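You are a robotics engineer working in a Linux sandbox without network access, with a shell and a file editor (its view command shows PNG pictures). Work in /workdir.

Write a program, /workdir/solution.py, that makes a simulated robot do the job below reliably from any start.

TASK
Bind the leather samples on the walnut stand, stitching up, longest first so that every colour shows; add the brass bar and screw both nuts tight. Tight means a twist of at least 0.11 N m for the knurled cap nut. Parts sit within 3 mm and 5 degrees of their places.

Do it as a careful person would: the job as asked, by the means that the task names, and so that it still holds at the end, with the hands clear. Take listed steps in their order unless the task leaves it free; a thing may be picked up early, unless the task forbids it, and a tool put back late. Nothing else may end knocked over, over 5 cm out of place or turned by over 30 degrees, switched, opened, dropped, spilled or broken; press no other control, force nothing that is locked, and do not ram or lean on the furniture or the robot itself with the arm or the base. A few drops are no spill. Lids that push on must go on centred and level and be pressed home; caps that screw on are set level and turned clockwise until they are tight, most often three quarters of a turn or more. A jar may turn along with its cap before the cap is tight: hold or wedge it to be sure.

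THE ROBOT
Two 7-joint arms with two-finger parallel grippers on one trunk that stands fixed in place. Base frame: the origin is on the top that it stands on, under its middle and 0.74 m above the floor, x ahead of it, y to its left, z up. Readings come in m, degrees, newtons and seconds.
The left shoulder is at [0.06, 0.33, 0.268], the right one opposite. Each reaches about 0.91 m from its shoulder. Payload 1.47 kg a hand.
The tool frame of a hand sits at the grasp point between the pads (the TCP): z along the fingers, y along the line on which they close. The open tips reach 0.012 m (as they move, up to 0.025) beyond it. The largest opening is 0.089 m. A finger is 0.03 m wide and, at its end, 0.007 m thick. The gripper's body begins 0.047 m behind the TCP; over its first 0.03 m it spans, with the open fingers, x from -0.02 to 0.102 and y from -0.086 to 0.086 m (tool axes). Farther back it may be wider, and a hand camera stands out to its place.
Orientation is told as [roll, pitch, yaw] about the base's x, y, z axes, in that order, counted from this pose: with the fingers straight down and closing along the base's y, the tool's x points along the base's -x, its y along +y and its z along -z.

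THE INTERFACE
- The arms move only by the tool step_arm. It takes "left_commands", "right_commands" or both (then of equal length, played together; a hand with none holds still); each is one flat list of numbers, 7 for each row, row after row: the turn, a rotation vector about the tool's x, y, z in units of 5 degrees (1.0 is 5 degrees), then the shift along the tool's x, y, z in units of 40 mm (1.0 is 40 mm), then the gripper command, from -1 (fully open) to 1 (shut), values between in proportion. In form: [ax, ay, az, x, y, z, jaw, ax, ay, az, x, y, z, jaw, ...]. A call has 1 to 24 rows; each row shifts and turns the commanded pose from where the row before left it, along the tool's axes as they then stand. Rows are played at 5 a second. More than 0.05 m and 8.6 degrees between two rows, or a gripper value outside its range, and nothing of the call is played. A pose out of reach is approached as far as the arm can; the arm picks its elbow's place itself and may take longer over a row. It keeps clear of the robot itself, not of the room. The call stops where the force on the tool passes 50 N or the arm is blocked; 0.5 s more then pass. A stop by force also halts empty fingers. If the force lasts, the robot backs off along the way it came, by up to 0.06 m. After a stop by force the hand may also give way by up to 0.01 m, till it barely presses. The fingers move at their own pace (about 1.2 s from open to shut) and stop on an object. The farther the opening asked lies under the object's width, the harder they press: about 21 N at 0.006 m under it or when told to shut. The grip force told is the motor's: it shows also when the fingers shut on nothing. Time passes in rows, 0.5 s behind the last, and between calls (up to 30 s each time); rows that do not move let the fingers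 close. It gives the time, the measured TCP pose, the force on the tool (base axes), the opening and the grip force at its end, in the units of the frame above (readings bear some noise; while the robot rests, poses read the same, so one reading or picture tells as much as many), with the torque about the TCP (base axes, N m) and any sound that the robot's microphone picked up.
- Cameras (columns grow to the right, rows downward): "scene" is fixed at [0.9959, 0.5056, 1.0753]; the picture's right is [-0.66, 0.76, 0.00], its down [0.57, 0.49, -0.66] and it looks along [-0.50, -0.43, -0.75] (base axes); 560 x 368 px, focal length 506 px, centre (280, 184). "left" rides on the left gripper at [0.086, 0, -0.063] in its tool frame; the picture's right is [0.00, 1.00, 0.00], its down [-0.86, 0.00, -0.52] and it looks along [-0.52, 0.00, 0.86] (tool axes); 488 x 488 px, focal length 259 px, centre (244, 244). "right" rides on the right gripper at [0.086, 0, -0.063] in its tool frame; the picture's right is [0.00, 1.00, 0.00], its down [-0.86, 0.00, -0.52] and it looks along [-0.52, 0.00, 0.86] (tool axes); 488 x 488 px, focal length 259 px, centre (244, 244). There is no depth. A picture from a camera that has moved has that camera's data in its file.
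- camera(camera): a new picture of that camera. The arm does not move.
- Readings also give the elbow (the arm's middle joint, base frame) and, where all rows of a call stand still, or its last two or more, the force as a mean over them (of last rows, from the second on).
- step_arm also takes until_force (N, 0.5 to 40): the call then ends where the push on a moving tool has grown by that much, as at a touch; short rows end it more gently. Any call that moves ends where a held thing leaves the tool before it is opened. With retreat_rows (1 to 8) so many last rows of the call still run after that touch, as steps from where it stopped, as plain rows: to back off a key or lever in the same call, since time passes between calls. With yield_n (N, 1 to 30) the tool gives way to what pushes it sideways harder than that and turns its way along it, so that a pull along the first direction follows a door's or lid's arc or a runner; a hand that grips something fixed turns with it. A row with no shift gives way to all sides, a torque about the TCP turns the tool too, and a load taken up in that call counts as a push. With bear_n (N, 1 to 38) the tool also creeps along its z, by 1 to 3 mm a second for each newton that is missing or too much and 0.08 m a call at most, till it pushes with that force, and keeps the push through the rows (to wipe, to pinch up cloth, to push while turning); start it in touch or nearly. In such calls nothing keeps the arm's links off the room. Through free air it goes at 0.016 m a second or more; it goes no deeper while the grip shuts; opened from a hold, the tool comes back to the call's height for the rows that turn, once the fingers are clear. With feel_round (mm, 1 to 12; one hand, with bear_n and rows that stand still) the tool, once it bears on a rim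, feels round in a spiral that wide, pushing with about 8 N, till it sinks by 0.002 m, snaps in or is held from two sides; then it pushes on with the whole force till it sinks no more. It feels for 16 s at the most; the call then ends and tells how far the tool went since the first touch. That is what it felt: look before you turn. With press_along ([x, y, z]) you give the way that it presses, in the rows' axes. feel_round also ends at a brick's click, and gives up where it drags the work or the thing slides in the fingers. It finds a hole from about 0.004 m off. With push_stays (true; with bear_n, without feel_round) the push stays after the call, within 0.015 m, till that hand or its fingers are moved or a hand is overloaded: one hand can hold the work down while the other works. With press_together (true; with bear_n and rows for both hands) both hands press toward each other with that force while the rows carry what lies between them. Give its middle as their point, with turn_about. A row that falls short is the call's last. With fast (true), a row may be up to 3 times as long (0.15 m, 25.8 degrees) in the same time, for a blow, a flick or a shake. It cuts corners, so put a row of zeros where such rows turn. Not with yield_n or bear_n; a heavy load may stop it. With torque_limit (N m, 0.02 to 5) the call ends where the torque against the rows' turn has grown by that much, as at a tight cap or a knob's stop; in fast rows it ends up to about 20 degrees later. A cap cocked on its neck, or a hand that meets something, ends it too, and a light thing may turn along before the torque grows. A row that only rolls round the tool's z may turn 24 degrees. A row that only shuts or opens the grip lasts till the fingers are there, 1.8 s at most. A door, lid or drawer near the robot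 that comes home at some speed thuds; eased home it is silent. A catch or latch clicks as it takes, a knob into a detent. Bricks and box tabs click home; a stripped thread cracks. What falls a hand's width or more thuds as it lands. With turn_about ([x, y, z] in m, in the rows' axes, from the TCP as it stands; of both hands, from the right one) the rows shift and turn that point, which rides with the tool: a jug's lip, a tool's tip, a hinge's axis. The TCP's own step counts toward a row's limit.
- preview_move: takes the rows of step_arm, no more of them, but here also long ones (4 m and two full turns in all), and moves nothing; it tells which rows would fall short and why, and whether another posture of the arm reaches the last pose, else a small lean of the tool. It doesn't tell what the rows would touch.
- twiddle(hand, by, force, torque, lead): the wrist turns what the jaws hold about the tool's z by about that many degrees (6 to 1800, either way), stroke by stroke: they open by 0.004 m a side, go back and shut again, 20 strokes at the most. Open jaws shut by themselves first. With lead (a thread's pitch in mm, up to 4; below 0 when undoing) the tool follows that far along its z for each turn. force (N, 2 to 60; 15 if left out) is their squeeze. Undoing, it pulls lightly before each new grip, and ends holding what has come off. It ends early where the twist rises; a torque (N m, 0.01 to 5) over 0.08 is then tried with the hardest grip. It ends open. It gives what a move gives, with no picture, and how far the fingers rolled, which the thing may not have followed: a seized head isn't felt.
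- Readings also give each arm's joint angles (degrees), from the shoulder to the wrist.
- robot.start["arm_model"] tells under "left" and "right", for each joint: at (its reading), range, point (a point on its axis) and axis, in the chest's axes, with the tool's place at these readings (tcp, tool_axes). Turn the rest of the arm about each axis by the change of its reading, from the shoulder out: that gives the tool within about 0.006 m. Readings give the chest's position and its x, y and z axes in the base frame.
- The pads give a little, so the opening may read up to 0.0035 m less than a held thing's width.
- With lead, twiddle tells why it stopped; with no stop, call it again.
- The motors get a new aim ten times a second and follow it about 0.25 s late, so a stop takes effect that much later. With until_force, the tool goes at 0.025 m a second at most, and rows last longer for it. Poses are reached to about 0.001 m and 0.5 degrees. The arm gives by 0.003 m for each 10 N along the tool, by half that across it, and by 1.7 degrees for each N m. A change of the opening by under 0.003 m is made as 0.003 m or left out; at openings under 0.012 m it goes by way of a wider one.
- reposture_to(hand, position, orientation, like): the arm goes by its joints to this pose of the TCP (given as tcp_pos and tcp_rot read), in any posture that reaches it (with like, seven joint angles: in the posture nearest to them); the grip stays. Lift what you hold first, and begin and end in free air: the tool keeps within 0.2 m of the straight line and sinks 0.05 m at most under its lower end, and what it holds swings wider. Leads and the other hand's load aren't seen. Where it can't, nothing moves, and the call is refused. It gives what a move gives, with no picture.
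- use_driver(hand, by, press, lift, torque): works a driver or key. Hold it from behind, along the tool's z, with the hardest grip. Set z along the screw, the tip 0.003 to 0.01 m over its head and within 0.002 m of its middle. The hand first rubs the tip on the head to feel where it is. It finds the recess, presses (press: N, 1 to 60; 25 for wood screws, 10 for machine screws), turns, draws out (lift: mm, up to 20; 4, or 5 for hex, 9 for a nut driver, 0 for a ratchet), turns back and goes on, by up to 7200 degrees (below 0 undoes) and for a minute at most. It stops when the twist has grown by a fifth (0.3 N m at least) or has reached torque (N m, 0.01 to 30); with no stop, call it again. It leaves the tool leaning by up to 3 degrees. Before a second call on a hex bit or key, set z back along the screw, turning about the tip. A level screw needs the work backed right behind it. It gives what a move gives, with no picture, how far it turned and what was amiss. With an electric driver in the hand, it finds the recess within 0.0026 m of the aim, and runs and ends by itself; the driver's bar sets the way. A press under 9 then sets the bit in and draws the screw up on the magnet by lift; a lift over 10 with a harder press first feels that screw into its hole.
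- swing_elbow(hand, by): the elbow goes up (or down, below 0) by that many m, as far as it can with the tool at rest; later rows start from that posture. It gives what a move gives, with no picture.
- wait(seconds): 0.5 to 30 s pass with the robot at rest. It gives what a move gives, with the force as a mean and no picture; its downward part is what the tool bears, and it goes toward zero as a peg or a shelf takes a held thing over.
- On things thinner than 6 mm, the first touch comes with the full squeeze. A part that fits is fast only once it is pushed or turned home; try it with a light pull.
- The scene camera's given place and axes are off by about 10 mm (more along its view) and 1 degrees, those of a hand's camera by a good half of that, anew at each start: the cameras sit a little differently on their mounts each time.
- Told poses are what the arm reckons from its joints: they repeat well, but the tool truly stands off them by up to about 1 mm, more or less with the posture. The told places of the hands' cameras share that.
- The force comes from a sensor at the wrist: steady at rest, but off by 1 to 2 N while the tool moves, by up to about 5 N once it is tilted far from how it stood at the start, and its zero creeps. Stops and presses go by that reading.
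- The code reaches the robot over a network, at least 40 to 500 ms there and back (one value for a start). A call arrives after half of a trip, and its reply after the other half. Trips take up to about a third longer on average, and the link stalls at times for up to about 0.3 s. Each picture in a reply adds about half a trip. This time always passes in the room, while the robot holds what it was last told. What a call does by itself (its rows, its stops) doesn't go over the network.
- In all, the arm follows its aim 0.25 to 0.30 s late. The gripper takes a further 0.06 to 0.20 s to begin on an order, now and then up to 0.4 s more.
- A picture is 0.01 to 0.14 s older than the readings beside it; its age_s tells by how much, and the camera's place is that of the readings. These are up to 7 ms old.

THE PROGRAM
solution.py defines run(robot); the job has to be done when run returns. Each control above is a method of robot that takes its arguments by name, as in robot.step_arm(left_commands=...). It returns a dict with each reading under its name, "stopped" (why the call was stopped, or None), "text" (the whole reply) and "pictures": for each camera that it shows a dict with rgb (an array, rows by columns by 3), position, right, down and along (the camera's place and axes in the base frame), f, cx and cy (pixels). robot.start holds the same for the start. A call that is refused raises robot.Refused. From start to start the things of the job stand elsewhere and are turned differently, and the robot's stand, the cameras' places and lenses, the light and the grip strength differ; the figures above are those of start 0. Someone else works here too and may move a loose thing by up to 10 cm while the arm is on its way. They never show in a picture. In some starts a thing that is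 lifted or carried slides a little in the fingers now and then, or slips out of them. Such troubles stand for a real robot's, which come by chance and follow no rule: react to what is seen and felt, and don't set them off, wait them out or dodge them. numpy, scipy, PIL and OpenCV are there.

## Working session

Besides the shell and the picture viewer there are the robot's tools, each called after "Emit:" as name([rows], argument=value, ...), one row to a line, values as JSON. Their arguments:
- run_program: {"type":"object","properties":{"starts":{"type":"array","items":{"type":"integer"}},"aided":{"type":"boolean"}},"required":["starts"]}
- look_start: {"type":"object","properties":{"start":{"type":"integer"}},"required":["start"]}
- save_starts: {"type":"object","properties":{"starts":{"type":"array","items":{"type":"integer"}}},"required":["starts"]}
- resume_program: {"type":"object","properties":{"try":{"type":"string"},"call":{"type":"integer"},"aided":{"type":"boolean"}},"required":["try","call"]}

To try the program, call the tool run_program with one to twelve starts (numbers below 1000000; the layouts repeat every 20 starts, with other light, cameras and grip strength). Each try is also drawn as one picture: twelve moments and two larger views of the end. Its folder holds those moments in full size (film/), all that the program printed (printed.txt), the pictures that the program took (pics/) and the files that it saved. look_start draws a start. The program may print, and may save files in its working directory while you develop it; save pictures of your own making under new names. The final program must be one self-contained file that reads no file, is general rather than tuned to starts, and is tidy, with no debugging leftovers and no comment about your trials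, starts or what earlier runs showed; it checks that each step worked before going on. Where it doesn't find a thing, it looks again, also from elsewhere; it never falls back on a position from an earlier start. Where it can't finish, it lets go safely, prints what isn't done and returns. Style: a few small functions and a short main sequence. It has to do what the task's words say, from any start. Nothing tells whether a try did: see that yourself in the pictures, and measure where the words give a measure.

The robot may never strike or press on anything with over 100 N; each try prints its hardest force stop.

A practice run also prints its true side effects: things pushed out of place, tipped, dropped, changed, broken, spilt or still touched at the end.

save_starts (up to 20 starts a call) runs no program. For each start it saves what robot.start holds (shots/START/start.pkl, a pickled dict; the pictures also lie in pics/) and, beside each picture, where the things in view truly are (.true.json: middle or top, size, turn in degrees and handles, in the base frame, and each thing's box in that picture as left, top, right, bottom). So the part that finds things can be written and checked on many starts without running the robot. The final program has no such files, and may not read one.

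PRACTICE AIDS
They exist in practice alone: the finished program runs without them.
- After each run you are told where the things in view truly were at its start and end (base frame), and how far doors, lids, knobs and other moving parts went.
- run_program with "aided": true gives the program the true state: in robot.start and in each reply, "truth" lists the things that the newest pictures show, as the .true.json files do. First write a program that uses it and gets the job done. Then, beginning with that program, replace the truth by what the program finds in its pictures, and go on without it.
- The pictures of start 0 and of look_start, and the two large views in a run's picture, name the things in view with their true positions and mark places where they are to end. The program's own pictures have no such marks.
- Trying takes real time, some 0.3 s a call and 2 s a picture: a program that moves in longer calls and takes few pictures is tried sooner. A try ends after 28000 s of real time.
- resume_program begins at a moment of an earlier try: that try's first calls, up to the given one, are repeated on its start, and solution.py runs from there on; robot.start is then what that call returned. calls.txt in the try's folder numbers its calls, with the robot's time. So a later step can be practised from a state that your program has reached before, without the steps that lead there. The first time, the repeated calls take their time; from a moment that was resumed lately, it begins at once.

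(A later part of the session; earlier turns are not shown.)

```bash
cd /workdir; cat > dev/a_geom.py <<'E'
"""Bind the leather samples on the walnut stand, add the brass bar and screw both nuts tight.

Lengths are in metres, angles in degrees and poses are 4 x 4 matrices. The frame of a sample or
of the bar lies on its top face between the holes, that of the stand on the table between the
posts; x runs toward the free end and z points up. A nut's frame lies in its middle, z to the dome.
"""
import itertools

import cv2
import numpy as np
from scipy.spatial.transform import Rotation

HOLE_Y, HOLE_RADIUS, HOLE_INSET = 0.018, 0.0034, 0.014
SAMPLE_WIDTH, SAMPLE_THICK = 0.054, 0.005
BAR_WIDTH, BAR_THICK = 0.022, 0.008
STAND_BACK, STAND_FRONT, STAND_HALF, STAND_TOP = -0.0298, 0.1597, 0.0448, 0.0182
POST_TOP, POST_RADIUS, THREAD_RADIUS, THREAD_LENGTH = 0.0874, 0.0025, 0.0029, 0.010
NUT_RADIUS, NUT_HEIGHT = 0.0085, 0.014
FULLY_OPEN = 0.0888


# ---------------------------------------------------------------- poses and boxes

def pose(rotation=np.eye(3), position=(0, 0, 0)):
    result = np.eye(4)
    result[:3, :3], result[:3, 3] = rotation, position
    return result


def shift(x=0.0, y=0.0, z=0.0):
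    return pose(position=(x, y, z))


def turn(x=0.0, y=0.0, z=0.0):
    return pose(Rotation.from_rotvec((x, y, z), degrees=True).as_matrix())


def inv(frame):
    return np.linalg.inv(frame)


def carry(frame, points):
    return np.asarray(points) @ frame[:3, :3].T + frame[:3, 3]


def unit(vectors):
    return vectors / (np.linalg.norm(vectors, axis=-1, keepdims=True) + 1e-12)


def turn_between(first, second):
    """The rotation vector from one pose to another, in the axes of the first."""
    return Rotation.from_matrix(first[:3, :3].T @ second[:3, :3]).as_rotvec(degrees=True)


def distance(first, second):
    return np.linalg.norm(first[:3, 3] - second[:3, 3])


def heading(frame):
    return np.degrees(np.arctan2(frame[1, 0], frame[0, 0]))


def tilt(frame):
    return np.degrees(np.arccos(np.clip(frame[2, 2], -1, 1)))


DOWN = turn(y=180)
CAMERA = shift(0.086, 0, -0.0635) @ turn(y=-31.13) @ turn(z=90)


class Box:
    def __init__(self, frame, x, y, z):
        self.frame = frame
        self.low, self.high = np.sort([x, y, z]).T

    def hides(self, eye, points, margin):
        """Which points lie behind the box, seen from the eye."""
        back = inv(self.frame)
        eye = carry(back, eye)
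        rays = carry(back, points) - eye + 1e-12
        cuts = np.stack([(self.low - margin - eye) / rays, (self.high + margin - eye) / rays])
        enter, leave = cuts.min(0).max(-1), cuts.max(0).min(-1)
        return (enter < leave) & (enter < 1) & (leave > 0)


def finger_reach(opening):
    """How far the finger tips stand beyond the TCP; they swing on parallel links."""
    return np.sqrt(0.055 ** 2 - (opening / 2 - 0.0089) ** 2) - 0.0298


def hand_boxes(tool, opening):
    tip, gap = finger_reach(opening), opening / 2
    boxes = [Box(tool, (-0.038, 0.038), (-0.05, 0.05), (-0.26, -0.047))]
    for side in (-1, 1):
        boxes += [Box(tool, (-0.0162, 0.0162), (side * gap, side * (gap + 0.007)), (tip - 0.046, tip)),
                  Box(tool, (-0.009, 0.009), (side * gap, side * (gap + 0.013)), (tip - 0.05, tip - 0.008)),
                  Box(tool, (-0.018, 0.018), (side * gap, side * (gap + 0.041)), (-0.09, tip - 0.044))]
    return boxes


E
cat > dev/b_shapes.py <<'E'
# ---------------------------------------------------------------- outlines
# An outline gives, for an eye in the thing's frame, the points and directions of its clear edges.

def line(start, end, spacing=0.003):
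    start, end = np.array(start, float), np.array(end, float)
    points = np.linspace(start, end, 2 + int(np.linalg.norm(end - start) / spacing))
    return np.hstack([points, np.tile(unit(end - start), (len(points), 1))])


def arc(centre, radius, first, last, count):
    angles = np.radians(np.linspace(first, last, count))
    cos, sin, zero = np.cos(angles), np.sin(angles), np.zeros(count)
    return np.hstack([centre + radius * np.c_[cos, sin, zero], np.c_[-sin, cos, zero]])


def rim(back, front, half, z, corner):
    """The straight parts of a rectangle with round corners, anticlockwise."""
    return np.vstack([line((back + corner, -half, z), (front - corner, -half, z), 0.004),
                      line((front, corner - half, z), (front, half - corner, z)),
                      line((front - corner, half, z), (back + corner, half, z), 0.004),
                      line((back, half - corner, z), (back, corner - half, z))])


def slab_edges(top, thick, eye):
    """The upper rim where it stands free, and both rims where the side shows broadly."""
    rays = eye - top[:, :3]
    outward = np.cross(top[:, 3:], (0, 0, 1))
    side = thick * (unit(rays) * outward).sum(1) / np.linalg.norm(rays, axis=1)
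    return top[side < 0.001], top[side > 0.012], top[side > 0.012] - (0, 0, thick, 0, 0, 0)


def hole_edges():
    return np.vstack([arc((0, y, 0), HOLE_RADIUS, 0, 340, 18) for y in (-HOLE_Y, HOLE_Y)])


def sample_outline(length):
    top = rim(-HOLE_INSET, length - HOLE_INSET, SAMPLE_WIDTH / 2, 0, 0.007)
    top = top[top[:, 4] < 0.5]
    return lambda eye: np.vstack([hole_edges(), *slab_edges(top, SAMPLE_THICK, eye)[:2]])


def bar_outline(eye):
    free, _, foot = slab_edges(rim(-BAR_WIDTH / 2, BAR_WIDTH / 2, SAMPLE_WIDTH / 2, 0, 0.004), BAR_THICK, eye)
    return np.vstack([hole_edges(), free, foot])


def stand_outline(eye):
    free, _, foot = slab_edges(rim(STAND_BACK, STAND_FRONT, STAND_HALF, STAND_TOP, 0.005), 0.015, eye)
    edges = [free, foot]
    for post in np.array([(0, -HOLE_Y, 0), (0, HOLE_Y, 0)]):
        away = (post - eye) * (1, 1, 0)
        facing = np.degrees(np.arctan2(away[1], away[0]))
        edges.append(arc(post + (0, 0, POST_TOP), 0.002, facing - 30, facing + 30, 5))
        for side in np.cross(unit(away), [(0, 0, 1), (0, 0, -1)]):
            for radius, low, high in ((POST_RADIUS, 0.04, POST_TOP - THREAD_LENGTH - 0.003),
                                      (THREAD_RADIUS, POST_TOP - THREAD_LENGTH + 0.002, POST_TOP - 0.002)):
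                edges.append(line(post + radius * side + (0, 0, low), post + radius * side + (0, 0, high)))
    return np.vstack(edges)


def finger_outline(eye):
    tip, edges = finger_reach(FULLY_OPEN), []
    for side in (-1, 1):
        pad = side * (FULLY_OPEN / 2 + 0.00006)
        edges += [line((0.0162, pad + side * 0.0067, tip - 0.004), (0.0162, pad + side * 0.0067, tip - 0.011), 0.0015),
                  line((0.0149, pad + side * 0.003, tip - 0.0017), (0.0149, pad + side * 0.0055, tip - 0.0017), 0.001),
                  line((-0.009, pad, tip - 0.00185), (0.009, pad, tip - 0.00185)),
                  line((-0.0143, pad, tip - 0.007), (-0.0143, pad, tip - 0.036))]
    return np.vstack(edges)


E
cat > dev/c_view.py <<'E'
# ---------------------------------------------------------------- pictures

class View:
    """A picture of a hand camera, with the pose that the hand had."""

    def __init__(self, picture, arm):
        axes = np.column_stack([picture["right"], picture["down"], picture["along"]])
        self.tool = pose(Rotation.from_matrix(axes).as_matrix() @ CAMERA[:3, :3].T, arm.tool[:3, 3])
        self.image = cv2.GaussianBlur(picture["rgb"].astype(np.float32), (0, 0), 0.6)
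        self.focal, self.centre = picture["f"], np.array([picture["cx"], picture["cy"]]) - 0.5
        self.arm = arm
        self.blockers = hand_boxes(self.tool, arm.opening)

    @property
    def camera(self):
        return self.tool @ self.arm.mount

    def project(self, points):
        local = carry(inv(self.camera), points)
        return self.centre + self.focal * local[..., :2] / np.maximum(local[..., 2:], 1e-3)

    def shows(self, points, blockers=()):
        pixels, eye = self.project(points), self.camera[:3, 3]
        seen = (abs(pixels - self.centre) < self.centre - 6).all(-1)
        for box in self.blockers:
            seen &= ~box.hides(eye, points, 0.0015)
        for box in blockers:
            seen &= ~box.hides(eye, points, 0.0008)
        return seen

    def colours(self, pixels):
        return cv2.remap(self.image, pixels.astype(np.float32), None, cv2.INTER_LINEAR, borderMode=cv2.BORDER_REPLICATE)

    def edges_of(self, outline, frame, blockers=()):
        """The edge points of a thing that show here, with their pixels and the normals there."""
        edges = outline(carry(inv(frame), self.camera[:3, 3]))
        edges = edges[self.shows(carry(frame, edges[:, :3]), blockers)]
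        pixels = self.project(carry(frame, edges[:, :3]))
        along = unit(self.project(carry(frame, edges[:, :3] + 1e-4 * edges[:, 3:])) - pixels)
        return edges[:, :3], pixels, along[:, ::-1] * (1, -1)

    def slopes(self, pixels, normals, reach):
        """How fast the colour changes along each normal, in steps of half a pixel."""
        steps = np.arange(-reach - 1, reach + 1.01, 0.5)
        across = pixels[:, None] + normals[:, None] * steps[:, None]
        along = normals[:, None, ::-1] * (1, -1)
        profile = sum(self.colours(across + k * along) for k in (-1, 0, 1)) / 3
        return steps[1:-1], np.linalg.norm(profile[:, 2:] - profile[:, :-2], axis=2)


def edge_equations(view, outline, frame, reach, blockers):
    """For each edge point: how it moves with the pose, where the edge truly is, and how clearly."""
    points, pixels, normals = view.edges_of(outline, frame, blockers)
    if not len(points):
        return np.zeros((0, 8))
    steps, slopes = view.slopes(pixels, normals, reach)
    peak = 1 + (slopes * np.exp(-0.4 * (steps / reach) ** 2))[:, 1:-1].argmax(1)
    before, at, after = (slopes[np.arange(len(peak)), peak + k] for k in (-1, 0, 1))
    offset = steps[peak] + np.clip(0.25 * (before - after) / np.minimum(before - 2 * at + after, -1e-6), -0.5, 0.5)
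    clarity = np.clip((at - 3) / 12, 0, 1) * (at >= np.maximum(before, after))
    moved = np.stack([view.project(carry(frame, points + 1e-5 * axis)) - pixels for axis in np.eye(3)], 2)
    by_shift = (moved * normals[:, :, None]).sum(1) / 1e-5
    return np.c_[np.radians(np.cross(points, by_shift)), by_shift, offset, clarity]


def fit(views, outline, guess, freedom, blockers=(), reaches=(5, 4, 3, 2, 1.5, 1.5)):
    """The pose near the guess that lays the outline on the pictures' edges, and the share that lies so.

    freedom tells how far the guess may be off: three turns and three shifts in the thing's axes."""
    frame, stiffness = guess, 1 / np.maximum(freedom, 1e-7) ** 2
    for reach in reaches:
        table = np.vstack([edge_equations(view, outline, frame, reach, blockers) for view in views])
        if len(table) < 12:
            return guess, 0.0
        rates, offsets, clarity = table[:, :6], table[:, 6], table[:, 7]
        so_far, step = np.r_[turn_between(guess, frame), (inv(guess) @ frame)[:3, 3]], np.zeros(6)
        for _ in range(6):
            weighted = rates.T * (clarity / (1 + ((offsets - rates @ step) / (0.25 * reach)) ** 2))
            step = np.linalg.solve(weighted @ rates + np.diag(stiffness), weighted @ offsets - stiffness * so_far)
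        frame = frame @ shift(*step[3:]) @ turn(*step[:3])
    return frame, np.mean((abs(offsets - rates @ step) < 0.8) & (clarity > 0.15))


def search(views, outline, guess, spans, step, blockers=()):
    """The best of a grid of shifts along the thing's axes, as a start for fit."""
    shifts = np.array(list(itertools.product(*[np.arange(-span, span + 1e-9, step) for span in spans])))
    score = np.zeros(len(shifts))
    for view in views:
        points, _, normals = view.edges_of(outline, guess, blockers)
        if len(points):
            pixels = view.project(carry(guess, points + shifts[:, None]))
            change = np.linalg.norm(view.colours(pixels + 1.5 * normals) - view.colours(pixels - 1.5 * normals), axis=2)
            score += np.sqrt(change).sum(1)
    return guess @ shift(*shifts[score.argmax()])


E
cat > dev/d_arm.py <<'E'
# ---------------------------------------------------------------- arms

class Arm:
    def __init__(self, robot, side):
        self.robot, self.side, self.jaw, self.mount = robot, side, -1.0, CAMERA
        self.sense = 1 if side == "left" else -1
        self.base = np.array([0.06, 0.33 * self.sense])
        self.read(robot.start)
        self.aim = self.tool

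    def read(self, reply):
        angles = Rotation.from_euler("xyz", reply[self.side + "_tcp_rot"], degrees=True)
        self.tool = pose(angles.as_matrix(), reply[self.side + "_tcp_pos"]) @ DOWN
        self.opening = reply[self.side + "_gripper_width"]
        self.force = np.array(reply[self.side + "_contact_force"])
        self.joints = reply[self.side + "_joint angles"]
        self.elbow = reply[self.side + "_elbow"]
        return reply

    def rows(self, goals, step):
        rows, last = [], self.aim
        for goal in goals:
            angle, way = turn_between(last, goal), goal[:3, 3] - last[:3, 3]
            count = max(1, int(np.ceil(max(np.linalg.norm(way) / step, np.linalg.norm(angle) / 8))))
            for k in range(count):
                axes = (last @ turn(*angle * k / count))[:3, :3]
                rows.append([*angle / count / 5, *axes.T @ way / count / 0.04, self.jaw])
            last = goal
        return np.array(rows)

    def move(self, *goals, step=0.035, **options):
        """Goes straight from pose to pose; tells whether the last one was reached."""
        rows = self.rows(goals, step)
        for first in range(0, len(rows), 24):
            commands = {self.side + "_commands": rows[first:first + 24].ravel().tolist()}
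            self.stopped = self.read(self.robot.step_arm(**commands, **options))["stopped"]
            if self.stopped:
                break
        arrived = not self.stopped and distance(self.tool, goals[-1]) < 0.004
        self.aim = goals[-1] if arrived else self.tool
        return arrived

    def settle(self, goal):
        """Comes to a pose from above, and again until the arm's scatter has left it close."""
        wish = goal
        for _ in range(6):
            self.move(shift(z=0.004) @ wish, wish)
            self.rest()
            error = (goal[:3, 3] - self.tool[:3, 3]) * (1, 1, 0)
            if np.linalg.norm(error) < 0.0003:
                break
            wish = shift(*0.5 * error) @ wish

    def grip(self, opening):
        self.jaw = float(np.clip(1 - 2 * opening / FULLY_OPEN, -1, 1))
        self.move(self.aim)

    def rest(self):
        self.read(self.robot.wait(seconds=0.5))

    def look(self):
        self.rest()
        return View(self.robot.camera(camera=self.side)["pictures"][self.side], self)


E
cat > dev/log.py <<'E'
import pickle, time
class Logger:
    def __init__(s,robot): s._r=robot; s.start=robot.start; s.Refused=robot.Refused; s.log=[('start',{},robot.start)]
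    def __getattr__(s,name):
        def call(**kw):
            rep=getattr(s._r,name)(**kw); s.log.append((name,kw,rep)); 
            if 'truth' in rep and rep['truth']: s.truth=rep['truth']
            return rep
        return call
    def note(s,tag,*data): s.log.append(('note',{'tag':tag},data))
    def save(s): pickle.dump(s.log,open('log.pkl','wb'))
def mm(v): return np.round(np.array(v)*1e3,2)
def show(T): return f"{mm(T[:3,3])} {np.round(Rotation.from_matrix(T[:3,:3]).as_euler('xyz',degrees=True),2)}"
def true_things(rep):
    T={}
    for t in rep['truth']: T.setdefault(t['name'],[]).append(t)
    return T
E
cat > dev/e1.py <<'E'
def fit_mount(arm, views, freedom, coarse):
    import copy
    own=[]
    for v in views:
        v=copy.copy(v); v.tool=np.eye(4); v.blockers=[]; own.append(v)
    g=np.eye(4)
    if coarse:
        g=search(own,finger_outline,g,(0.018,0.016,0.018),0.0012)
    g,q=fit(own,finger_outline,g,freedom)
    arm.mount=inv(g)@arm.mount
    print('mount',show(inv(CAMERA)@arm.mount),q)
def run(robot):
    robot=Logger(robot)
    try: main(robot)
    finally: robot.save()
def main(robot):
    T=true_things(robot.start); L=Arm(robot,'left')
    t=T['walnut sample stand'][0]; stand=shift(*t['centre'][:2])@turn(z=t['yaw']-90)@shift(-0.065)
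    views=[]
    for x,yaw in ((0.03,0),(0.07,0),(0.0,40)):
        L.move(stand@shift(x,0,0.14)@turn(z=yaw)@DOWN); views.append(L.look())
    fit_mount(L,views,(.6,.6,.6,.01,.01,.01),True)
    stand=search(views,stand_outline,stand,(.005,.005,0),.001)
    for i in range(2):
        s,q=fit(views,stand_outline,stand,(2,2,3,.005,.005,.005)); print('stand',show(s),q)
        axis=np.cross(s[:3,2],(0,0,1)); axis=np.degrees(views[0].tool[:3,:3].T@axis)
        L.mount=turn(*axis)@L.mount
        fit_mount(L,views,(0,0,.6,.01,.01,.01),False)
    stand,q=fit(views,stand_outline,stand,(0,0,3,.005,.005,.005)); print('stand',show(stand),q)
    for v in views: print('   single',show(fit([v],stand_outline,stand,(0,0,3,.005,.005,.005))[0]))
    S=sorted([v[0] for k,v in T.items() if 'leather' in k],key=lambda t:-t['size'][1])
    for k,t in enumerate(S[:4]):
        Ln=t['size'][1]; out=sample_outline(Ln)
        s=shift(*t['centre'][:2],0.021)@turn(z=t['yaw']-90)@shift(0.014-Ln/2)
        gx=min(Ln/2-0.014,0.055)
        grasp=lambda s:s@shift(gx,0,finger_reach(0.054)-0.0047)@DOWN
        L.jaw=1-2*0.066/FULLY_OPEN
        L.move(pose(L.aim[:3,:3],[*L.aim[:2,3],0.14]),shift(z=0.1)@grasp(s),shift(z=0.03)@grasp(s))
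        v=L.look(); s,q=fit([v],out,s,(2,2,3,.005,.005,.005)); print(t['name'],show(s),q)
        s=shift(*s[:3,3])@turn(z=heading(s))
        L.move(grasp(s),step=0.01); L.grip(0.045); print(' grip',L.opening,L.force)
        held=inv(L.tool)@s
        L.move(shift(z=0.1)@grasp(s))
        hov=stand@shift(0.03,0,POST_TOP+0.015)@inv(held)
        L.move(pose(hov[:3,:3],[*hov[:2,3],L.aim[2,3]]),hov)
        v=L.look(); h,q=fit([v],out,v.tool@held,(1,3,1,.003,.002,.002)); h=inv(v.tool)@h; print(' held',show(inv(DOWN)@held),'->',show(inv(DOWN)@h),q)
        box=Box(v.tool@h,(-.014,Ln-.014),(-.027,.027),(-.005,0)); stack=Box(stand,(-.014,.138),(-.027,.027),(0,.018+.005*k))
        s2,q=fit([v],stand_outline,stand,(0,0,3,.005,.005,.001),[box]+[stack]*(k>0)); print(' stand',show(s2),q)
        at=lambda z,dx=0,dy=0:s2@shift(dx,dy,z)@inv(h)
        L.settle(at(POST_TOP+0.007)); print(' settled',show(inv(s2)@L.tool@h))
        ok=L.move(at(POST_TOP-0.001),step=0.002,until_force=3); print(' down',ok,show(inv(s2)@L.tool@h),L.force,L.stopped)
        L.look()
        if ok and k in(0,2):
            for d in ((1,0),(-1,0),(0,1),(0,-1)):
                L.move(at(POST_TOP-0.001,d[0]*.004,d[1]*.004),step=0.001,until_force=1.5); L.rest(); print('   probe',d,show(inv(s2)@L.tool@h),L.force)
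                L.move(at(POST_TOP-0.001))
        if not ok:
            L.move(at(POST_TOP+0.02)); L.look(); L.move(shift(z=0.1)@grasp(s),shift(z=0.002)@grasp(s)); L.grip(0.066); continue
        top=0.018+0.005*(k+1)
        L.move(at(top+0.006),step=0.01,until_force=6); print(' slid',show(inv(s2)@L.tool@h),L.force,L.stopped)
        L.move(at(top-0.003),step=0.002,until_force=3); print(' seat',show(inv(s2)@L.tool@h),L.force,L.stopped)
        L.grip(0.066); L.move(at(0.115)); v=L.look()
        f,q=fit([v],out,s2@shift(0,0,top),(1,1,3,.003,.003,.003)); print(' lies',show(inv(s2)@f),q)
        stand,q=fit([v],stand_outline,stand,(0,0,3,.005,.005,.001),[Box(stand,(-.014,.138),(-.027,.027),(0,top))]); print(' stand',show(stand),q)
    L.move(shift(z=0.05)@L.aim)
E
cat dev/a_geom.py dev/b_shapes.py dev/c_view.py dev/d_arm.py dev/log.py dev/e1.py > solution.py; python3 -c "import solution"
```

```text
(no output)
```

Emit:
run_program(starts=[0,2], aided=true)

```text
start 0: the program ran to its end; ended at 179 s after 140 calls; force stops 0; side effects: none; picture: runs/007_start0/film.png
truly, at the start (base frame, m): walnut sample stand middle [0.293, 0.058, 0.044], turned 94.0 degrees; black leather sample middle [0.254, 0.242, 0.019], turned 91.0 degrees; red leather sample middle [0.253, -0.066, 0.019], turned 86.0 degrees; blue leather sample middle [0.235, -0.229, 0.019], turned 86.0 degrees; brown leather sample middle [0.238, 0.16, 0.019], turned 91.0 degrees; green leather sample middle [0.23, -0.146, 0.019], turned 86.0 degrees; orange leather sample middle [0.394, -0.159, 0.019], turned 86.0 degrees; grey leather sample middle [0.401, 0.162, 0.019], turned 91.0 degrees; yellow leather sample middle [0.397, -0.241, 0.019], turned 86.0 degrees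; pink leather sample middle [0.414, -0.078, 0.019], turned 86.0 degrees; cream leather sample middle [0.414, 0.244, 0.019], turned 91.0 degrees; brass binding bar middle [0.095, 0.075, 0.004], turned 69.0 degrees; knurled cap nut middle [0.445, 0.375, 0.009], turned 2.0 degrees; knurled cap nut middle [0.389, 0.367, 0.009], turned 173.0 degrees; short divider middle [0.391, -0.328, 0.025], turned -180.0 degrees; short divider middle [0.391, -0.37, 0.025], turned -180.0 degrees
truly, at the end (base frame, m): walnut sample stand middle [0.293, 0.058, 0.044], turned 94.0 degrees; black leather sample middle [0.29, 0.057, 0.022], turned 94.0 degrees; red leather sample middle [0.256, -0.035, 0.012], turned 87.0 degrees; blue leather sample middle [0.279, 0.056, 0.027], turned 94.0 degrees; brown leather sample middle [0.292, 0.064, 0.032], turned 90.0 degrees; green leather sample middle [0.23, -0.147, 0.019], turned 86.0 degrees; orange leather sample middle [0.394, -0.159, 0.019], turned 86.0 degrees; grey leather sample middle [0.401, 0.162, 0.019], turned 91.0 degrees; yellow leather sample middle [0.397, -0.242, 0.019], turned 86.0 degrees; pink leather sample middle [0.414, -0.078, 0.019], turned 86.0 degrees; cream leather sample middle [0.414, 0.244, 0.019], turned 91.0 degrees; brass binding bar middle [0.095, 0.075, 0.004], turned 69.0 degrees; knurled cap nut middle [0.445, 0.375, 0.009], turned 2.0 degrees; knurled cap nut middle [0.389, 0.367, 0.009], turned 173.0 degrees; short divider middle [0.391, -0.328, 0.025], turned -180.0 degrees; short divider middle [0.391, -0.37, 0.025], turned -180.0 degrees
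0.0963855421686747
 stand [227.7   54.71  -0.27] [0.   0.   3.42] 0.6791044776119403
 settled [-1.000e-02 -5.000e-02  9.435e+01] [ 0.07 -0.26  0.05]
 down True [ 0.16 -0.46 86.75] [ 0.07 -0.26  0.05] [0.  0.1 0.1] None
 slid [ 0.39  0.62 34.34] [ 0.07 -0.16 -0.05] [0.  0.  0.2] None
 seat [ 0.76  0.2  30.64] [ 0.07 -0.16 -0.05] [-0.2  0.5  1.1] stopped in row 5 (left hand): the force on the tool changed by as much as was asked; the commanded pose now lies on the row's line, as far along as the tool got
 lies [-0.55 -0.98 26.21] [0.09 0.05 2.61] 0.3235294117647059
 stand [227.82  54.58  -0.38] [0.   0.   3.35] 0.8247422680412371
blue leather sample [ 183.88 -224.53   20.41] [-0.6   0.43 -4.53] 0.826530612244898
 grip 0.0536 [-0.1 -0.1  0.1]
 held [-50.76  -0.58 -18.  ] [ 0.1   0.1  -0.03] -> [-50.47   0.08 -17.86] [ 0.43  0.33 -0.08] 0.7032967032967034
 stand [227.7   54.68  -0.43] [0.   0.   3.38] 0.75
 settled [-5.000e-02 -1.500e-01  9.478e+01] [-0.07  0.23 -0.06]
 down True [-4.000e-02  1.500e-01  8.678e+01] [-0.07  0.23 -0.06] [ 0.   0.1 -0.3] None
   probe (1, 0) [ 1.27  0.28 86.38] [-0.07  0.23 -0.06] [ 0.   0.  -0.5]
   probe (-1, 0) [-4.300e-01 -2.000e-02  8.703e+01] [ 0.23 -0.17 -0.06] [ 0.2  0.  -0.3]
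   probe (0, 1) [ 0.49  0.54 85.98] [-0.07  0.23  0.04] [ 0.1 -0.2 -0.2]
   probe (0, -1) [-0.37 -0.92 85.83] [-0.07 -0.17 -0.06] [ 0.1  0.3 -0.4]
 slid [-0.09  0.48 38.93] [-0.07 -0.17  0.04] [ 0.1  0.1 -0.2] None
 seat [-0.23 -0.22 29.53] [-0.07 -0.17  0.04] [ 0.   0.1 -0.2] None
 lies [-0.35 -0.47 28.47] [-0.01  0.11 -0.02] 0.6632653061224489
 stand [227.77  54.51  -0.36] [0.   0.   3.39] 0.8298969072164949
brown leather sample [192.15 160.26  20.39] [-0.04  0.22  0.44] 0.8301886792452831
 grip 0.0536 [0.  0.1 0.1]
 held [-44.75  -0.32 -17.22] [ 0.1   0.   -0.06] -> [-44.96   0.06 -17.5 ] [ 0.    0.02 -0.02] 0.7023809523809523
 stand [227.9   54.66  -0.25] [0.   0.   3.38] 0.7101449275362319
 settled [-0.76  0.51 94.25] [ 0.1   0.02 -0.  ]
 down True [-2.900e-01 -2.000e-02  8.595e+01] [ 0.1   0.02 -0.  ] [-0.1  0.1  0.2] None
 slid [ 3.100e-01 -3.000e-02  4.425e+01] [0.1  0.02 0.1 ] [0.2 0.1 0.2] None
 seat [-0.07  0.3  39.45] [ 0.2   0.02 -0.  ] [-0.2  0.2  0.7] stopped in row 4 (left hand): the force on the tool changed by as much as was asked; the commanded pose now lies on the row's line, as far along as the tool got
 lies [-1.39 -0.82 34.31] [0.11 0.17 2.71] 0.3695652173913043
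 stand [227.77  54.39  -0.26] [0.   0.   3.38] 0.8546511627906976

start 2: the program ran to its end; ended at 150 s after 134 calls; force stops 0; side effects: none; picture: runs/007_start2/film.png
truly, at the start (base frame, m): walnut sample stand middle [0.27, 0.052, 0.044], turned 97.0 degrees; black leather sample middle [0.23, 0.246, 0.019], turned 90.0 degrees; red leather sample middle [0.22, -0.06, 0.019], turned 90.0 degrees; blue leather sample middle [0.215, -0.224, 0.019], turned 90.0 degrees; brown leather sample middle [0.214, 0.164, 0.019], turned 90.0 degrees; green leather sample middle [0.204, -0.142, 0.019], turned 90.0 degrees; orange leather sample middle [0.368, -0.142, 0.019], turned 90.0 degrees; grey leather sample middle [0.377, 0.164, 0.019], turned 90.0 degrees; yellow leather sample middle [0.377, -0.224, 0.019], turned 90.0 degrees; pink leather sample middle [0.382, -0.06, 0.019], turned 90.0 degrees; cream leather sample middle [0.391, 0.246, 0.019], turned 90.0 degrees; brass binding bar middle [0.212, 0.352, 0.012], turned -141.0 degrees; knurled cap nut middle [0.488, 0.169, 0.007], turned 18.0 degrees; knurled cap nut middle [0.415, 0.066, 0.007], turned 80.0 degrees; short divider middle [0.391, -0.328, 0.025], turned -180.0 degrees; short divider middle [0.391, -0.37, 0.025], turned -180.0 degrees
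truly, at the end (base frame, m): walnut sample stand middle [0.27, 0.052, 0.044], turned 97.0 degrees; black leather sample middle [0.266, 0.052, 0.022], turned 97.0 degrees; red leather sample middle [0.262, 0.052, 0.027], turned 97.0 degrees; blue leather sample middle [0.255, 0.05, 0.032], turned 97.0 degrees; brown leather sample middle [0.25, 0.05, 0.037], turned 97.0 degrees; green leather sample middle [0.204, -0.142, 0.019], turned 90.0 degrees; orange leather sample middle [0.368, -0.142, 0.019], turned 90.0 degrees; grey leather sample middle [0.377, 0.164, 0.019], turned 90.0 degrees; yellow leather sample middle [0.377, -0.224, 0.019], turned 90.0 degrees; pink leather sample middle [0.382, -0.06, 0.019], turned 90.0 degrees; cream leather sample middle [0.391, 0.246, 0.019], turned 90.0 degrees; brass binding bar middle [0.212, 0.352, 0.012], turned -141.0 degrees; knurled cap nut middle [0.488, 0.169, 0.007], turned 18.0 degrees; knurled cap nut middle [0.415, 0.066, 0.007], turned 80.0 degrees; sample board middle [0.294, -0.142, 0.008], turned 90.0 degrees; sample board middle [0.298, 0.246, 0.008], turned 90.0 degrees
0e-01 -1.000e-02  8.554e+01] [ 0.11 -0.36  0.06] [-0.1  0.1 -0.3] None
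 slid [ 0.63  0.45 33.34] [ 0.11 -0.36  0.06] [ 0.1 -0.3 -0.4] None
 seat [ 0.83  0.62 28.84] [ 0.11 -0.26  0.06] [ 0.   0.2 -0.2] stopped in row 5 (left hand): the force on the tool changed by as much as was asked; the commanded pose now lies on the row's line, as far along as the tool got
 lies [ 1.09  0.65 25.01] [-0.11  0.74 -0.41] 0.4215686274509804
 stand [205.61  43.44   0.93] [0.   0.   7.27] 0.8762886597938144
blue leather sample [ 163.62 -225.32   21.61] [-0.23  0.38  0.29] 0.7755102040816326
 grip 0.054 [0.1 0.3 0. ]
 held [-50.81   0.78 -18.  ] [ 0.2   0.1  -0.21] -> [-50.24  -0.25 -18.03] [0.22 0.39 0.19] 0.7282608695652174
 stand [205.48  43.15   1.16] [0.   0.   7.23] 0.6492537313432836
 settled [-3.000e-02 -1.400e-01  9.454e+01] [ 0.12  0.09 -0.04]
 down True [ 0.38 -0.09 86.94] [ 0.12  0.09 -0.04] [-0.3  0.5 -0.8] None
   probe (1, 0) [ 1.46 -0.33 86.24] [ 0.12  0.09 -0.04] [-0.4  0.4 -0.8]
   probe (-1, 0) [-6.000e-02 -4.300e-01  8.624e+01] [ 0.12  0.09 -0.04] [ 0.   0.3 -0.6]
   probe (0, 1) [7.000e-02 1.310e+00 8.704e+01] [-0.38  0.09 -0.04] [-0.4 -0.3 -0.4]
   probe (0, -1) [-0.2  -0.72 85.74] [ 0.12  0.09 -0.04] [ 0.   0.9 -0.4]
 slid [ 0.04 -0.47 38.5 ] [ 0.12 -0.41  0.36] [ 0.3  0.4 -0.8] None
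 seat [-0.09 -0.66 33.4 ] [ 0.12 -0.41  0.36] [0.1 0.2 0. ] stopped in row 5 (left hand): the force on the tool changed by as much as was asked; the commanded pose now lies on the row's line, as far along as the tool got
 lies [-0.36 -0.51 32.6 ] [ 0.04 -0.18  0.61] 0.6326530612244898
 stand [205.6   43.43   0.91] [0.   0.   7.26] 0.8402061855670103
brown leather sample [168.82 163.53  21.99] [-0.08  0.24  0.44] 0.7934782608695652
 grip 0.0536 [ 0.1  0.6 -0.1]
 held [-46.05  -0.65 -17.59] [-0.   -0.1   0.04] -> [-45.58  -0.37 -17.91] [0.13 0.18 0.35] 0.7764705882352941
 stand [205.64  43.43   1.05] [0.   0.   7.34] 0.781021897810219
 settled [1.10e-01 8.00e-02 9.52e+01] [ 0.03  0.38 -0.09]
 down True [-0.24  0.42 86.3 ] [-0.07  0.38  0.01] [-0.1  0.3 -0.3] None
 slid [ 0.36  0.25 44.72] [ 0.03  0.28 -0.09] [-0.4  0.4 -0.4] None
 seat [ 0.31 -0.14 38.52] [ 0.03  0.28 -0.09] [0.  0.  0.2] stopped in row 5 (left hand): the force on the tool changed by as much as was asked; the commanded pose now lies on the row's line, as far along as the tool got
 lies [-0.09  0.18 37.81] [-0.03 -0.05 -0.09] 0.7282608695652174
 stand [205.62  43.57   1.05] [0.   0.   7.26] 0.7965116279069767
```

```bash
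cd /workdir && ls && ls dev runs && cat dev/a_geom.py dev/b_shapes.py dev/c_view.py
```

```text
dev
m.png
m2.png
pics
runs
shots
solution.py
start0
tab.py
dev:
a_geom.py
b_shapes.py
base0.py
c_view.py
d_arm.py
dist.py
e1.py
fing.py
geo.py
geo2.py
geo3.py
geo4.py
log.py
m_left.npy
m_right.npy
v0.py

runs:
002_start1
003_start0
003_start2
004_start1
005_start8
006_start13
006_start4
006_start9
007_start0
007_start2
"""Bind the leather samples on the walnut stand, add the brass bar and screw both nuts tight.

Lengths are in metres, angles in degrees and poses are 4 x 4 matrices. The frame of a sample or
of the bar lies on its top face between the holes, that of the stand on the table between the
posts; x runs toward the free end and z points up. A nut's frame lies in its middle, z to the dome.
"""
import itertools

import cv2
import numpy as np
from scipy.spatial.transform import Rotation

HOLE_Y, HOLE_RADIUS, HOLE_INSET = 0.018, 0.0034, 0.014
SAMPLE_WIDTH, SAMPLE_THICK = 0.054, 0.005
BAR_WIDTH, BAR_THICK = 0.022, 0.008
STAND_BACK, STAND_FRONT, STAND_HALF, STAND_TOP = -0.0298, 0.1597, 0.0448, 0.0182
POST_TOP, POST_RADIUS, THREAD_RADIUS, THREAD_LENGTH = 0.0874, 0.0025, 0.0029, 0.010
NUT_RADIUS, NUT_HEIGHT = 0.0085, 0.014
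FULLY_OPEN = 0.0888


# ---------------------------------------------------------------- poses and boxes

def pose(rotation=np.eye(3), position=(0, 0, 0)):
    result = np.eye(4)
    result[:3, :3], result[:3, 3] = rotation, position
    return result


def shift(x=0.0, y=0.0, z=0.0):
    return pose(position=(x, y, z))


def turn(x=0.0, y=0.0, z=0.0):
    return pose(Rotation.from_rotvec((x, y, z), degrees=True).as_matrix())


def inv(frame):
    return np.linalg.inv(frame)


def carry(frame, points):
    return np.asarray(points) @ frame[:3, :3].T + frame[:3, 3]


def unit(vectors):
    return vectors / (np.linalg.norm(vectors, axis=-1, keepdims=True) + 1e-12)


def turn_between(first, second):
    """The rotation vector from one pose to another, in the axes of the first."""
    return Rotation.from_matrix(first[:3, :3].T @ second[:3, :3]).as_rotvec(degrees=True)


def distance(first, second):
    return np.linalg.norm(first[:3, 3] - second[:3, 3])


def heading(frame):
    return np.degrees(np.arctan2(frame[1, 0], frame[0, 0]))


def tilt(frame):
    return np.degrees(np.arccos(np.clip(frame[2, 2], -1, 1)))


DOWN = turn(y=180)
CAMERA = shift(0.086, 0, -0.0635) @ turn(y=-31.13) @ turn(z=90)


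class Box:
    def __init__(self, frame, x, y, z):
        self.frame = frame
        self.low, self.high = np.sort([x, y, z]).T

    def hides(self, eye, points, margin):
        """Which points lie behind the box, seen from the eye."""
        back = inv(self.frame)
        eye = carry(back, eye)
        rays = carry(back, points) - eye + 1e-12
        cuts = np.stack([(self.low - margin - eye) / rays, (self.high + margin - eye) / rays])
        enter, leave = cuts.min(0).max(-1), cuts.max(0).min(-1)
        return (enter < leave) & (enter < 1) & (leave > 0)


def finger_reach(opening):
    """How far the finger tips stand beyond the TCP; they swing on parallel links."""
    return np.sqrt(0.055 ** 2 - (opening / 2 - 0.0089) ** 2) - 0.0298


def hand_boxes(tool, opening):
    tip, gap = finger_reach(opening), opening / 2
    boxes = [Box(tool, (-0.038, 0.038), (-0.05, 0.05), (-0.26, -0.047))]
    for side in (-1, 1):
        boxes += [Box(tool, (-0.0162, 0.0162), (side * gap, side * (gap + 0.007)), (tip - 0.046, tip)),
                  Box(tool, (-0.009, 0.009), (side * gap, side * (gap + 0.013)), (tip - 0.05, tip - 0.008)),
                  Box(tool, (-0.018, 0.018), (side * gap, side * (gap + 0.041)), (-0.09, tip - 0.044))]
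    return boxes


# ---------------------------------------------------------------- outlines
# An outline gives, for an eye in the thing's frame, the points and directions of its clear edges.

def line(start, end, spacing=0.003):
    start, end = np.array(start, float), np.array(end, float)
    points = np.linspace(start, end, 2 + int(np.linalg.norm(end - start) / spacing))
    return np.hstack([points, np.tile(unit(end - start), (len(points), 1))])


def arc(centre, radius, first, last, count):
    angles = np.radians(np.linspace(first, last, count))
    cos, sin, zero = np.cos(angles), np.sin(angles), np.zeros(count)
    return np.hstack([centre + radius * np.c_[cos, sin, zero], np.c_[-sin, cos, zero]])


def rim(back, front, half, z, corner):
    """The straight parts of a rectangle with round corners, anticlockwise."""
    return np.vstack([line((back + corner, -half, z), (front - corner, -half, z), 0.004),
                      line((front, corner - half, z), (front, half - corner, z)),
                      line((front - corner, half, z), (back + corner, half, z), 0.004),
                      line((back, half - corner, z), (back, corner - half, z))])


def slab_edges(top, thick, eye):
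    """The upper rim where it stands free, and both rims where the side shows broadly."""
    rays = eye - top[:, :3]
    outward = np.cross(top[:, 3:], (0, 0, 1))
    side = thick * (unit(rays) * outward).sum(1) / np.linalg.norm(rays, axis=1)
    return top[side < 0.001], top[side > 0.012], top[side > 0.012] - (0, 0, thick, 0, 0, 0)


def hole_edges():
    return np.vstack([arc((0, y, 0), HOLE_RADIUS, 0, 340, 18) for y in (-HOLE_Y, HOLE_Y)])


def sample_outline(length):
    top = rim(-HOLE_INSET, length - HOLE_INSET, SAMPLE_WIDTH / 2, 0, 0.007)
    top = top[top[:, 4] < 0.5]
    return lambda eye: np.vstack([hole_edges(), *slab_edges(top, SAMPLE_THICK, eye)[:2]])


def bar_outline(eye):
    free, _, foot = slab_edges(rim(-BAR_WIDTH / 2, BAR_WIDTH / 2, SAMPLE_WIDTH / 2, 0, 0.004), BAR_THICK, eye)
    return np.vstack([hole_edges(), free, foot])


def stand_outline(eye):
    free, _, foot = slab_edges(rim(STAND_BACK, STAND_FRONT, STAND_HALF, STAND_TOP, 0.005), 0.015, eye)
    edges = [free, foot]
    for post in np.array([(0, -HOLE_Y, 0), (0, HOLE_Y, 0)]):
        away = (post - eye) * (1, 1, 0)
        facing = np.degrees(np.arctan2(away[1], away[0]))
        edges.append(arc(post + (0, 0, POST_TOP), 0.002, facing - 30, facing + 30, 5))
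        for side in np.cross(unit(away), [(0, 0, 1), (0, 0, -1)]):
            for radius, low, high in ((POST_RADIUS, 0.04, POST_TOP - THREAD_LENGTH - 0.003),
                                      (THREAD_RADIUS, POST_TOP - THREAD_LENGTH + 0.002, POST_TOP - 0.002)):
                edges.append(line(post + radius * side + (0, 0, low), post + radius * side + (0, 0, high)))
    return np.vstack(edges)


def finger_outline(eye):
    tip, edges = finger_reach(FULLY_OPEN), []
    for side in (-1, 1):
        pad = side * (FULLY_OPEN / 2 + 0.00006)
        edges += [line((0.0162, pad + side * 0.0067, tip - 0.004), (0.0162, pad + side * 0.0067, tip - 0.011), 0.0015),
                  line((0.0149, pad + side * 0.003, tip - 0.0017), (0.0149, pad + side * 0.0055, tip - 0.0017), 0.001),
                  line((-0.009, pad, tip - 0.00185), (0.009, pad, tip - 0.00185)),
                  line((-0.0143, pad, tip - 0.007), (-0.0143, pad, tip - 0.036))]
    return np.vstack(edges)


# ---------------------------------------------------------------- pictures

class View:
    """A picture of a hand camera, with the pose that the hand had."""

    def __init__(self, picture, arm):
        axes = np.column_stack([picture["right"], picture["down"], picture["along"]])
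        self.tool = pose(Rotation.from_matrix(axes).as_matrix() @ CAMERA[:3, :3].T, arm.tool[:3, 3])
        self.image = cv2.GaussianBlur(picture["rgb"].astype(np.float32), (0, 0), 0.6)
        self.focal, self.centre = picture["f"], np.array([picture["cx"], picture["cy"]]) - 0.5
        self.arm = arm
        self.blockers = hand_boxes(self.tool, arm.opening)

    @property
    def camera(self):
        return self.tool @ self.arm.mount

    def project(self, points):
        local = carry(inv(self.camera), points)
        return self.centre + self.focal * local[..., :2] / np.maximum(local[..., 2:], 1e-3)

    def shows(self, points, blockers=()):
        pixels, eye = self.project(points), self.camera[:3, 3]
        seen = (abs(pixels - self.centre) < self.centre - 6).all(-1)
        for box in self.blockers:
            seen &= ~box.hides(eye, points, 0.0015)
        for box in blockers:
            seen &= ~box.hides(eye, points, 0.0008)
        return seen

    def colours(self, pixels):
        return cv2.remap(self.image, pixels.astype(np.float32), None, cv2.INTER_LINEAR, borderMode=cv2.BORDER_REPLICATE)

    def edges_of(self, outline, frame, blockers=()):
        """The edge points of a thing that show here, with their pixels and the normals there."""
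        edges = outline(carry(inv(frame), self.camera[:3, 3]))
        edges = edges[self.shows(carry(frame, edges[:, :3]), blockers)]
        pixels = self.project(carry(frame, edges[:, :3]))
        along = unit(self.project(carry(frame, edges[:, :3] + 1e-4 * edges[:, 3:])) - pixels)
        return edges[:, :3], pixels, along[:, ::-1] * (1, -1)

    def slopes(self, pixels, normals, reach):
        """How fast the colour changes along each normal, in steps of half a pixel."""
        steps = np.arange(-reach - 1, reach + 1.01, 0.5)
        across = pixels[:, None] + normals[:, None] * steps[:, None]
        along = normals[:, None, ::-1] * (1, -1)
        profile = sum(self.colours(across + k * along) for k in (-1, 0, 1)) / 3
        return steps[1:-1], np.linalg.norm(profile[:, 2:] - profile[:, :-2], axis=2)


def edge_equations(view, outline, frame, reach, blockers):
    """For each edge point: how it moves with the pose, where the edge truly is, and how clearly."""
    points, pixels, normals = view.edges_of(outline, frame, blockers)
    if not len(points):
        return np.zeros((0, 8))
    steps, slopes = view.slopes(pixels, normals, reach)
    peak = 1 + (slopes * np.exp(-0.4 * (steps / reach) ** 2))[:, 1:-1].argmax(1)
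    before, at, after = (slopes[np.arange(len(peak)), peak + k] for k in (-1, 0, 1))
    offset = steps[peak] + np.clip(0.25 * (before - after) / np.minimum(before - 2 * at + after, -1e-6), -0.5, 0.5)
    clarity = np.clip((at - 3) / 12, 0, 1) * (at >= np.maximum(before, after))
    moved = np.stack([view.project(carry(frame, points + 1e-5 * axis)) - pixels for axis in np.eye(3)], 2)
    by_shift = (moved * normals[:, :, None]).sum(1) / 1e-5
    return np.c_[np.radians(np.cross(points, by_shift)), by_shift, offset, clarity]


def fit(views, outline, guess, freedom, blockers=(), reaches=(5, 4, 3, 2, 1.5, 1.5)):
    """The pose near the guess that lays the outline on the pictures' edges, and the share that lies so.

    freedom tells how far the guess may be off: three turns and three shifts in the thing's axes."""
    frame, stiffness = guess, 1 / np.maximum(freedom, 1e-7) ** 2
    for reach in reaches:
        table = np.vstack([edge_equations(view, outline, frame, reach, blockers) for view in views])
        if len(table) < 12:
            return guess, 0.0
        rates, offsets, clarity = table[:, :6], table[:, 6], table[:, 7]
        so_far, step = np.r_[turn_between(guess, frame), (inv(guess) @ frame)[:3, 3]], np.zeros(6)
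        for _ in range(6):
            weighted = rates.T * (clarity / (1 + ((offsets - rates @ step) / (0.25 * reach)) ** 2))
            step = np.linalg.solve(weighted @ rates + np.diag(stiffness), weighted @ offsets - stiffness * so_far)
        frame = frame @ shift(*step[3:]) @ turn(*step[:3])
    return frame, np.mean((abs(offsets - rates @ step) < 0.8) & (clarity > 0.15))


def search(views, outline, guess, spans, step, blockers=()):
    """The best of a grid of shifts along the thing's axes, as a start for fit."""
    shifts = np.array(list(itertools.product(*[np.arange(-span, span + 1e-9, step) for span in spans])))
    score = np.zeros(len(shifts))
    for view in views:
        points, _, normals = view.edges_of(outline, guess, blockers)
        if len(points):
            pixels = view.project(carry(guess, points + shifts[:, None]))
            change = np.linalg.norm(view.colours(pixels + 1.5 * normals) - view.colours(pixels - 1.5 * normals), axis=2)
            score += np.sqrt(change).sum(1)
    return guess @ shift(*shifts[score.argmax()])
```

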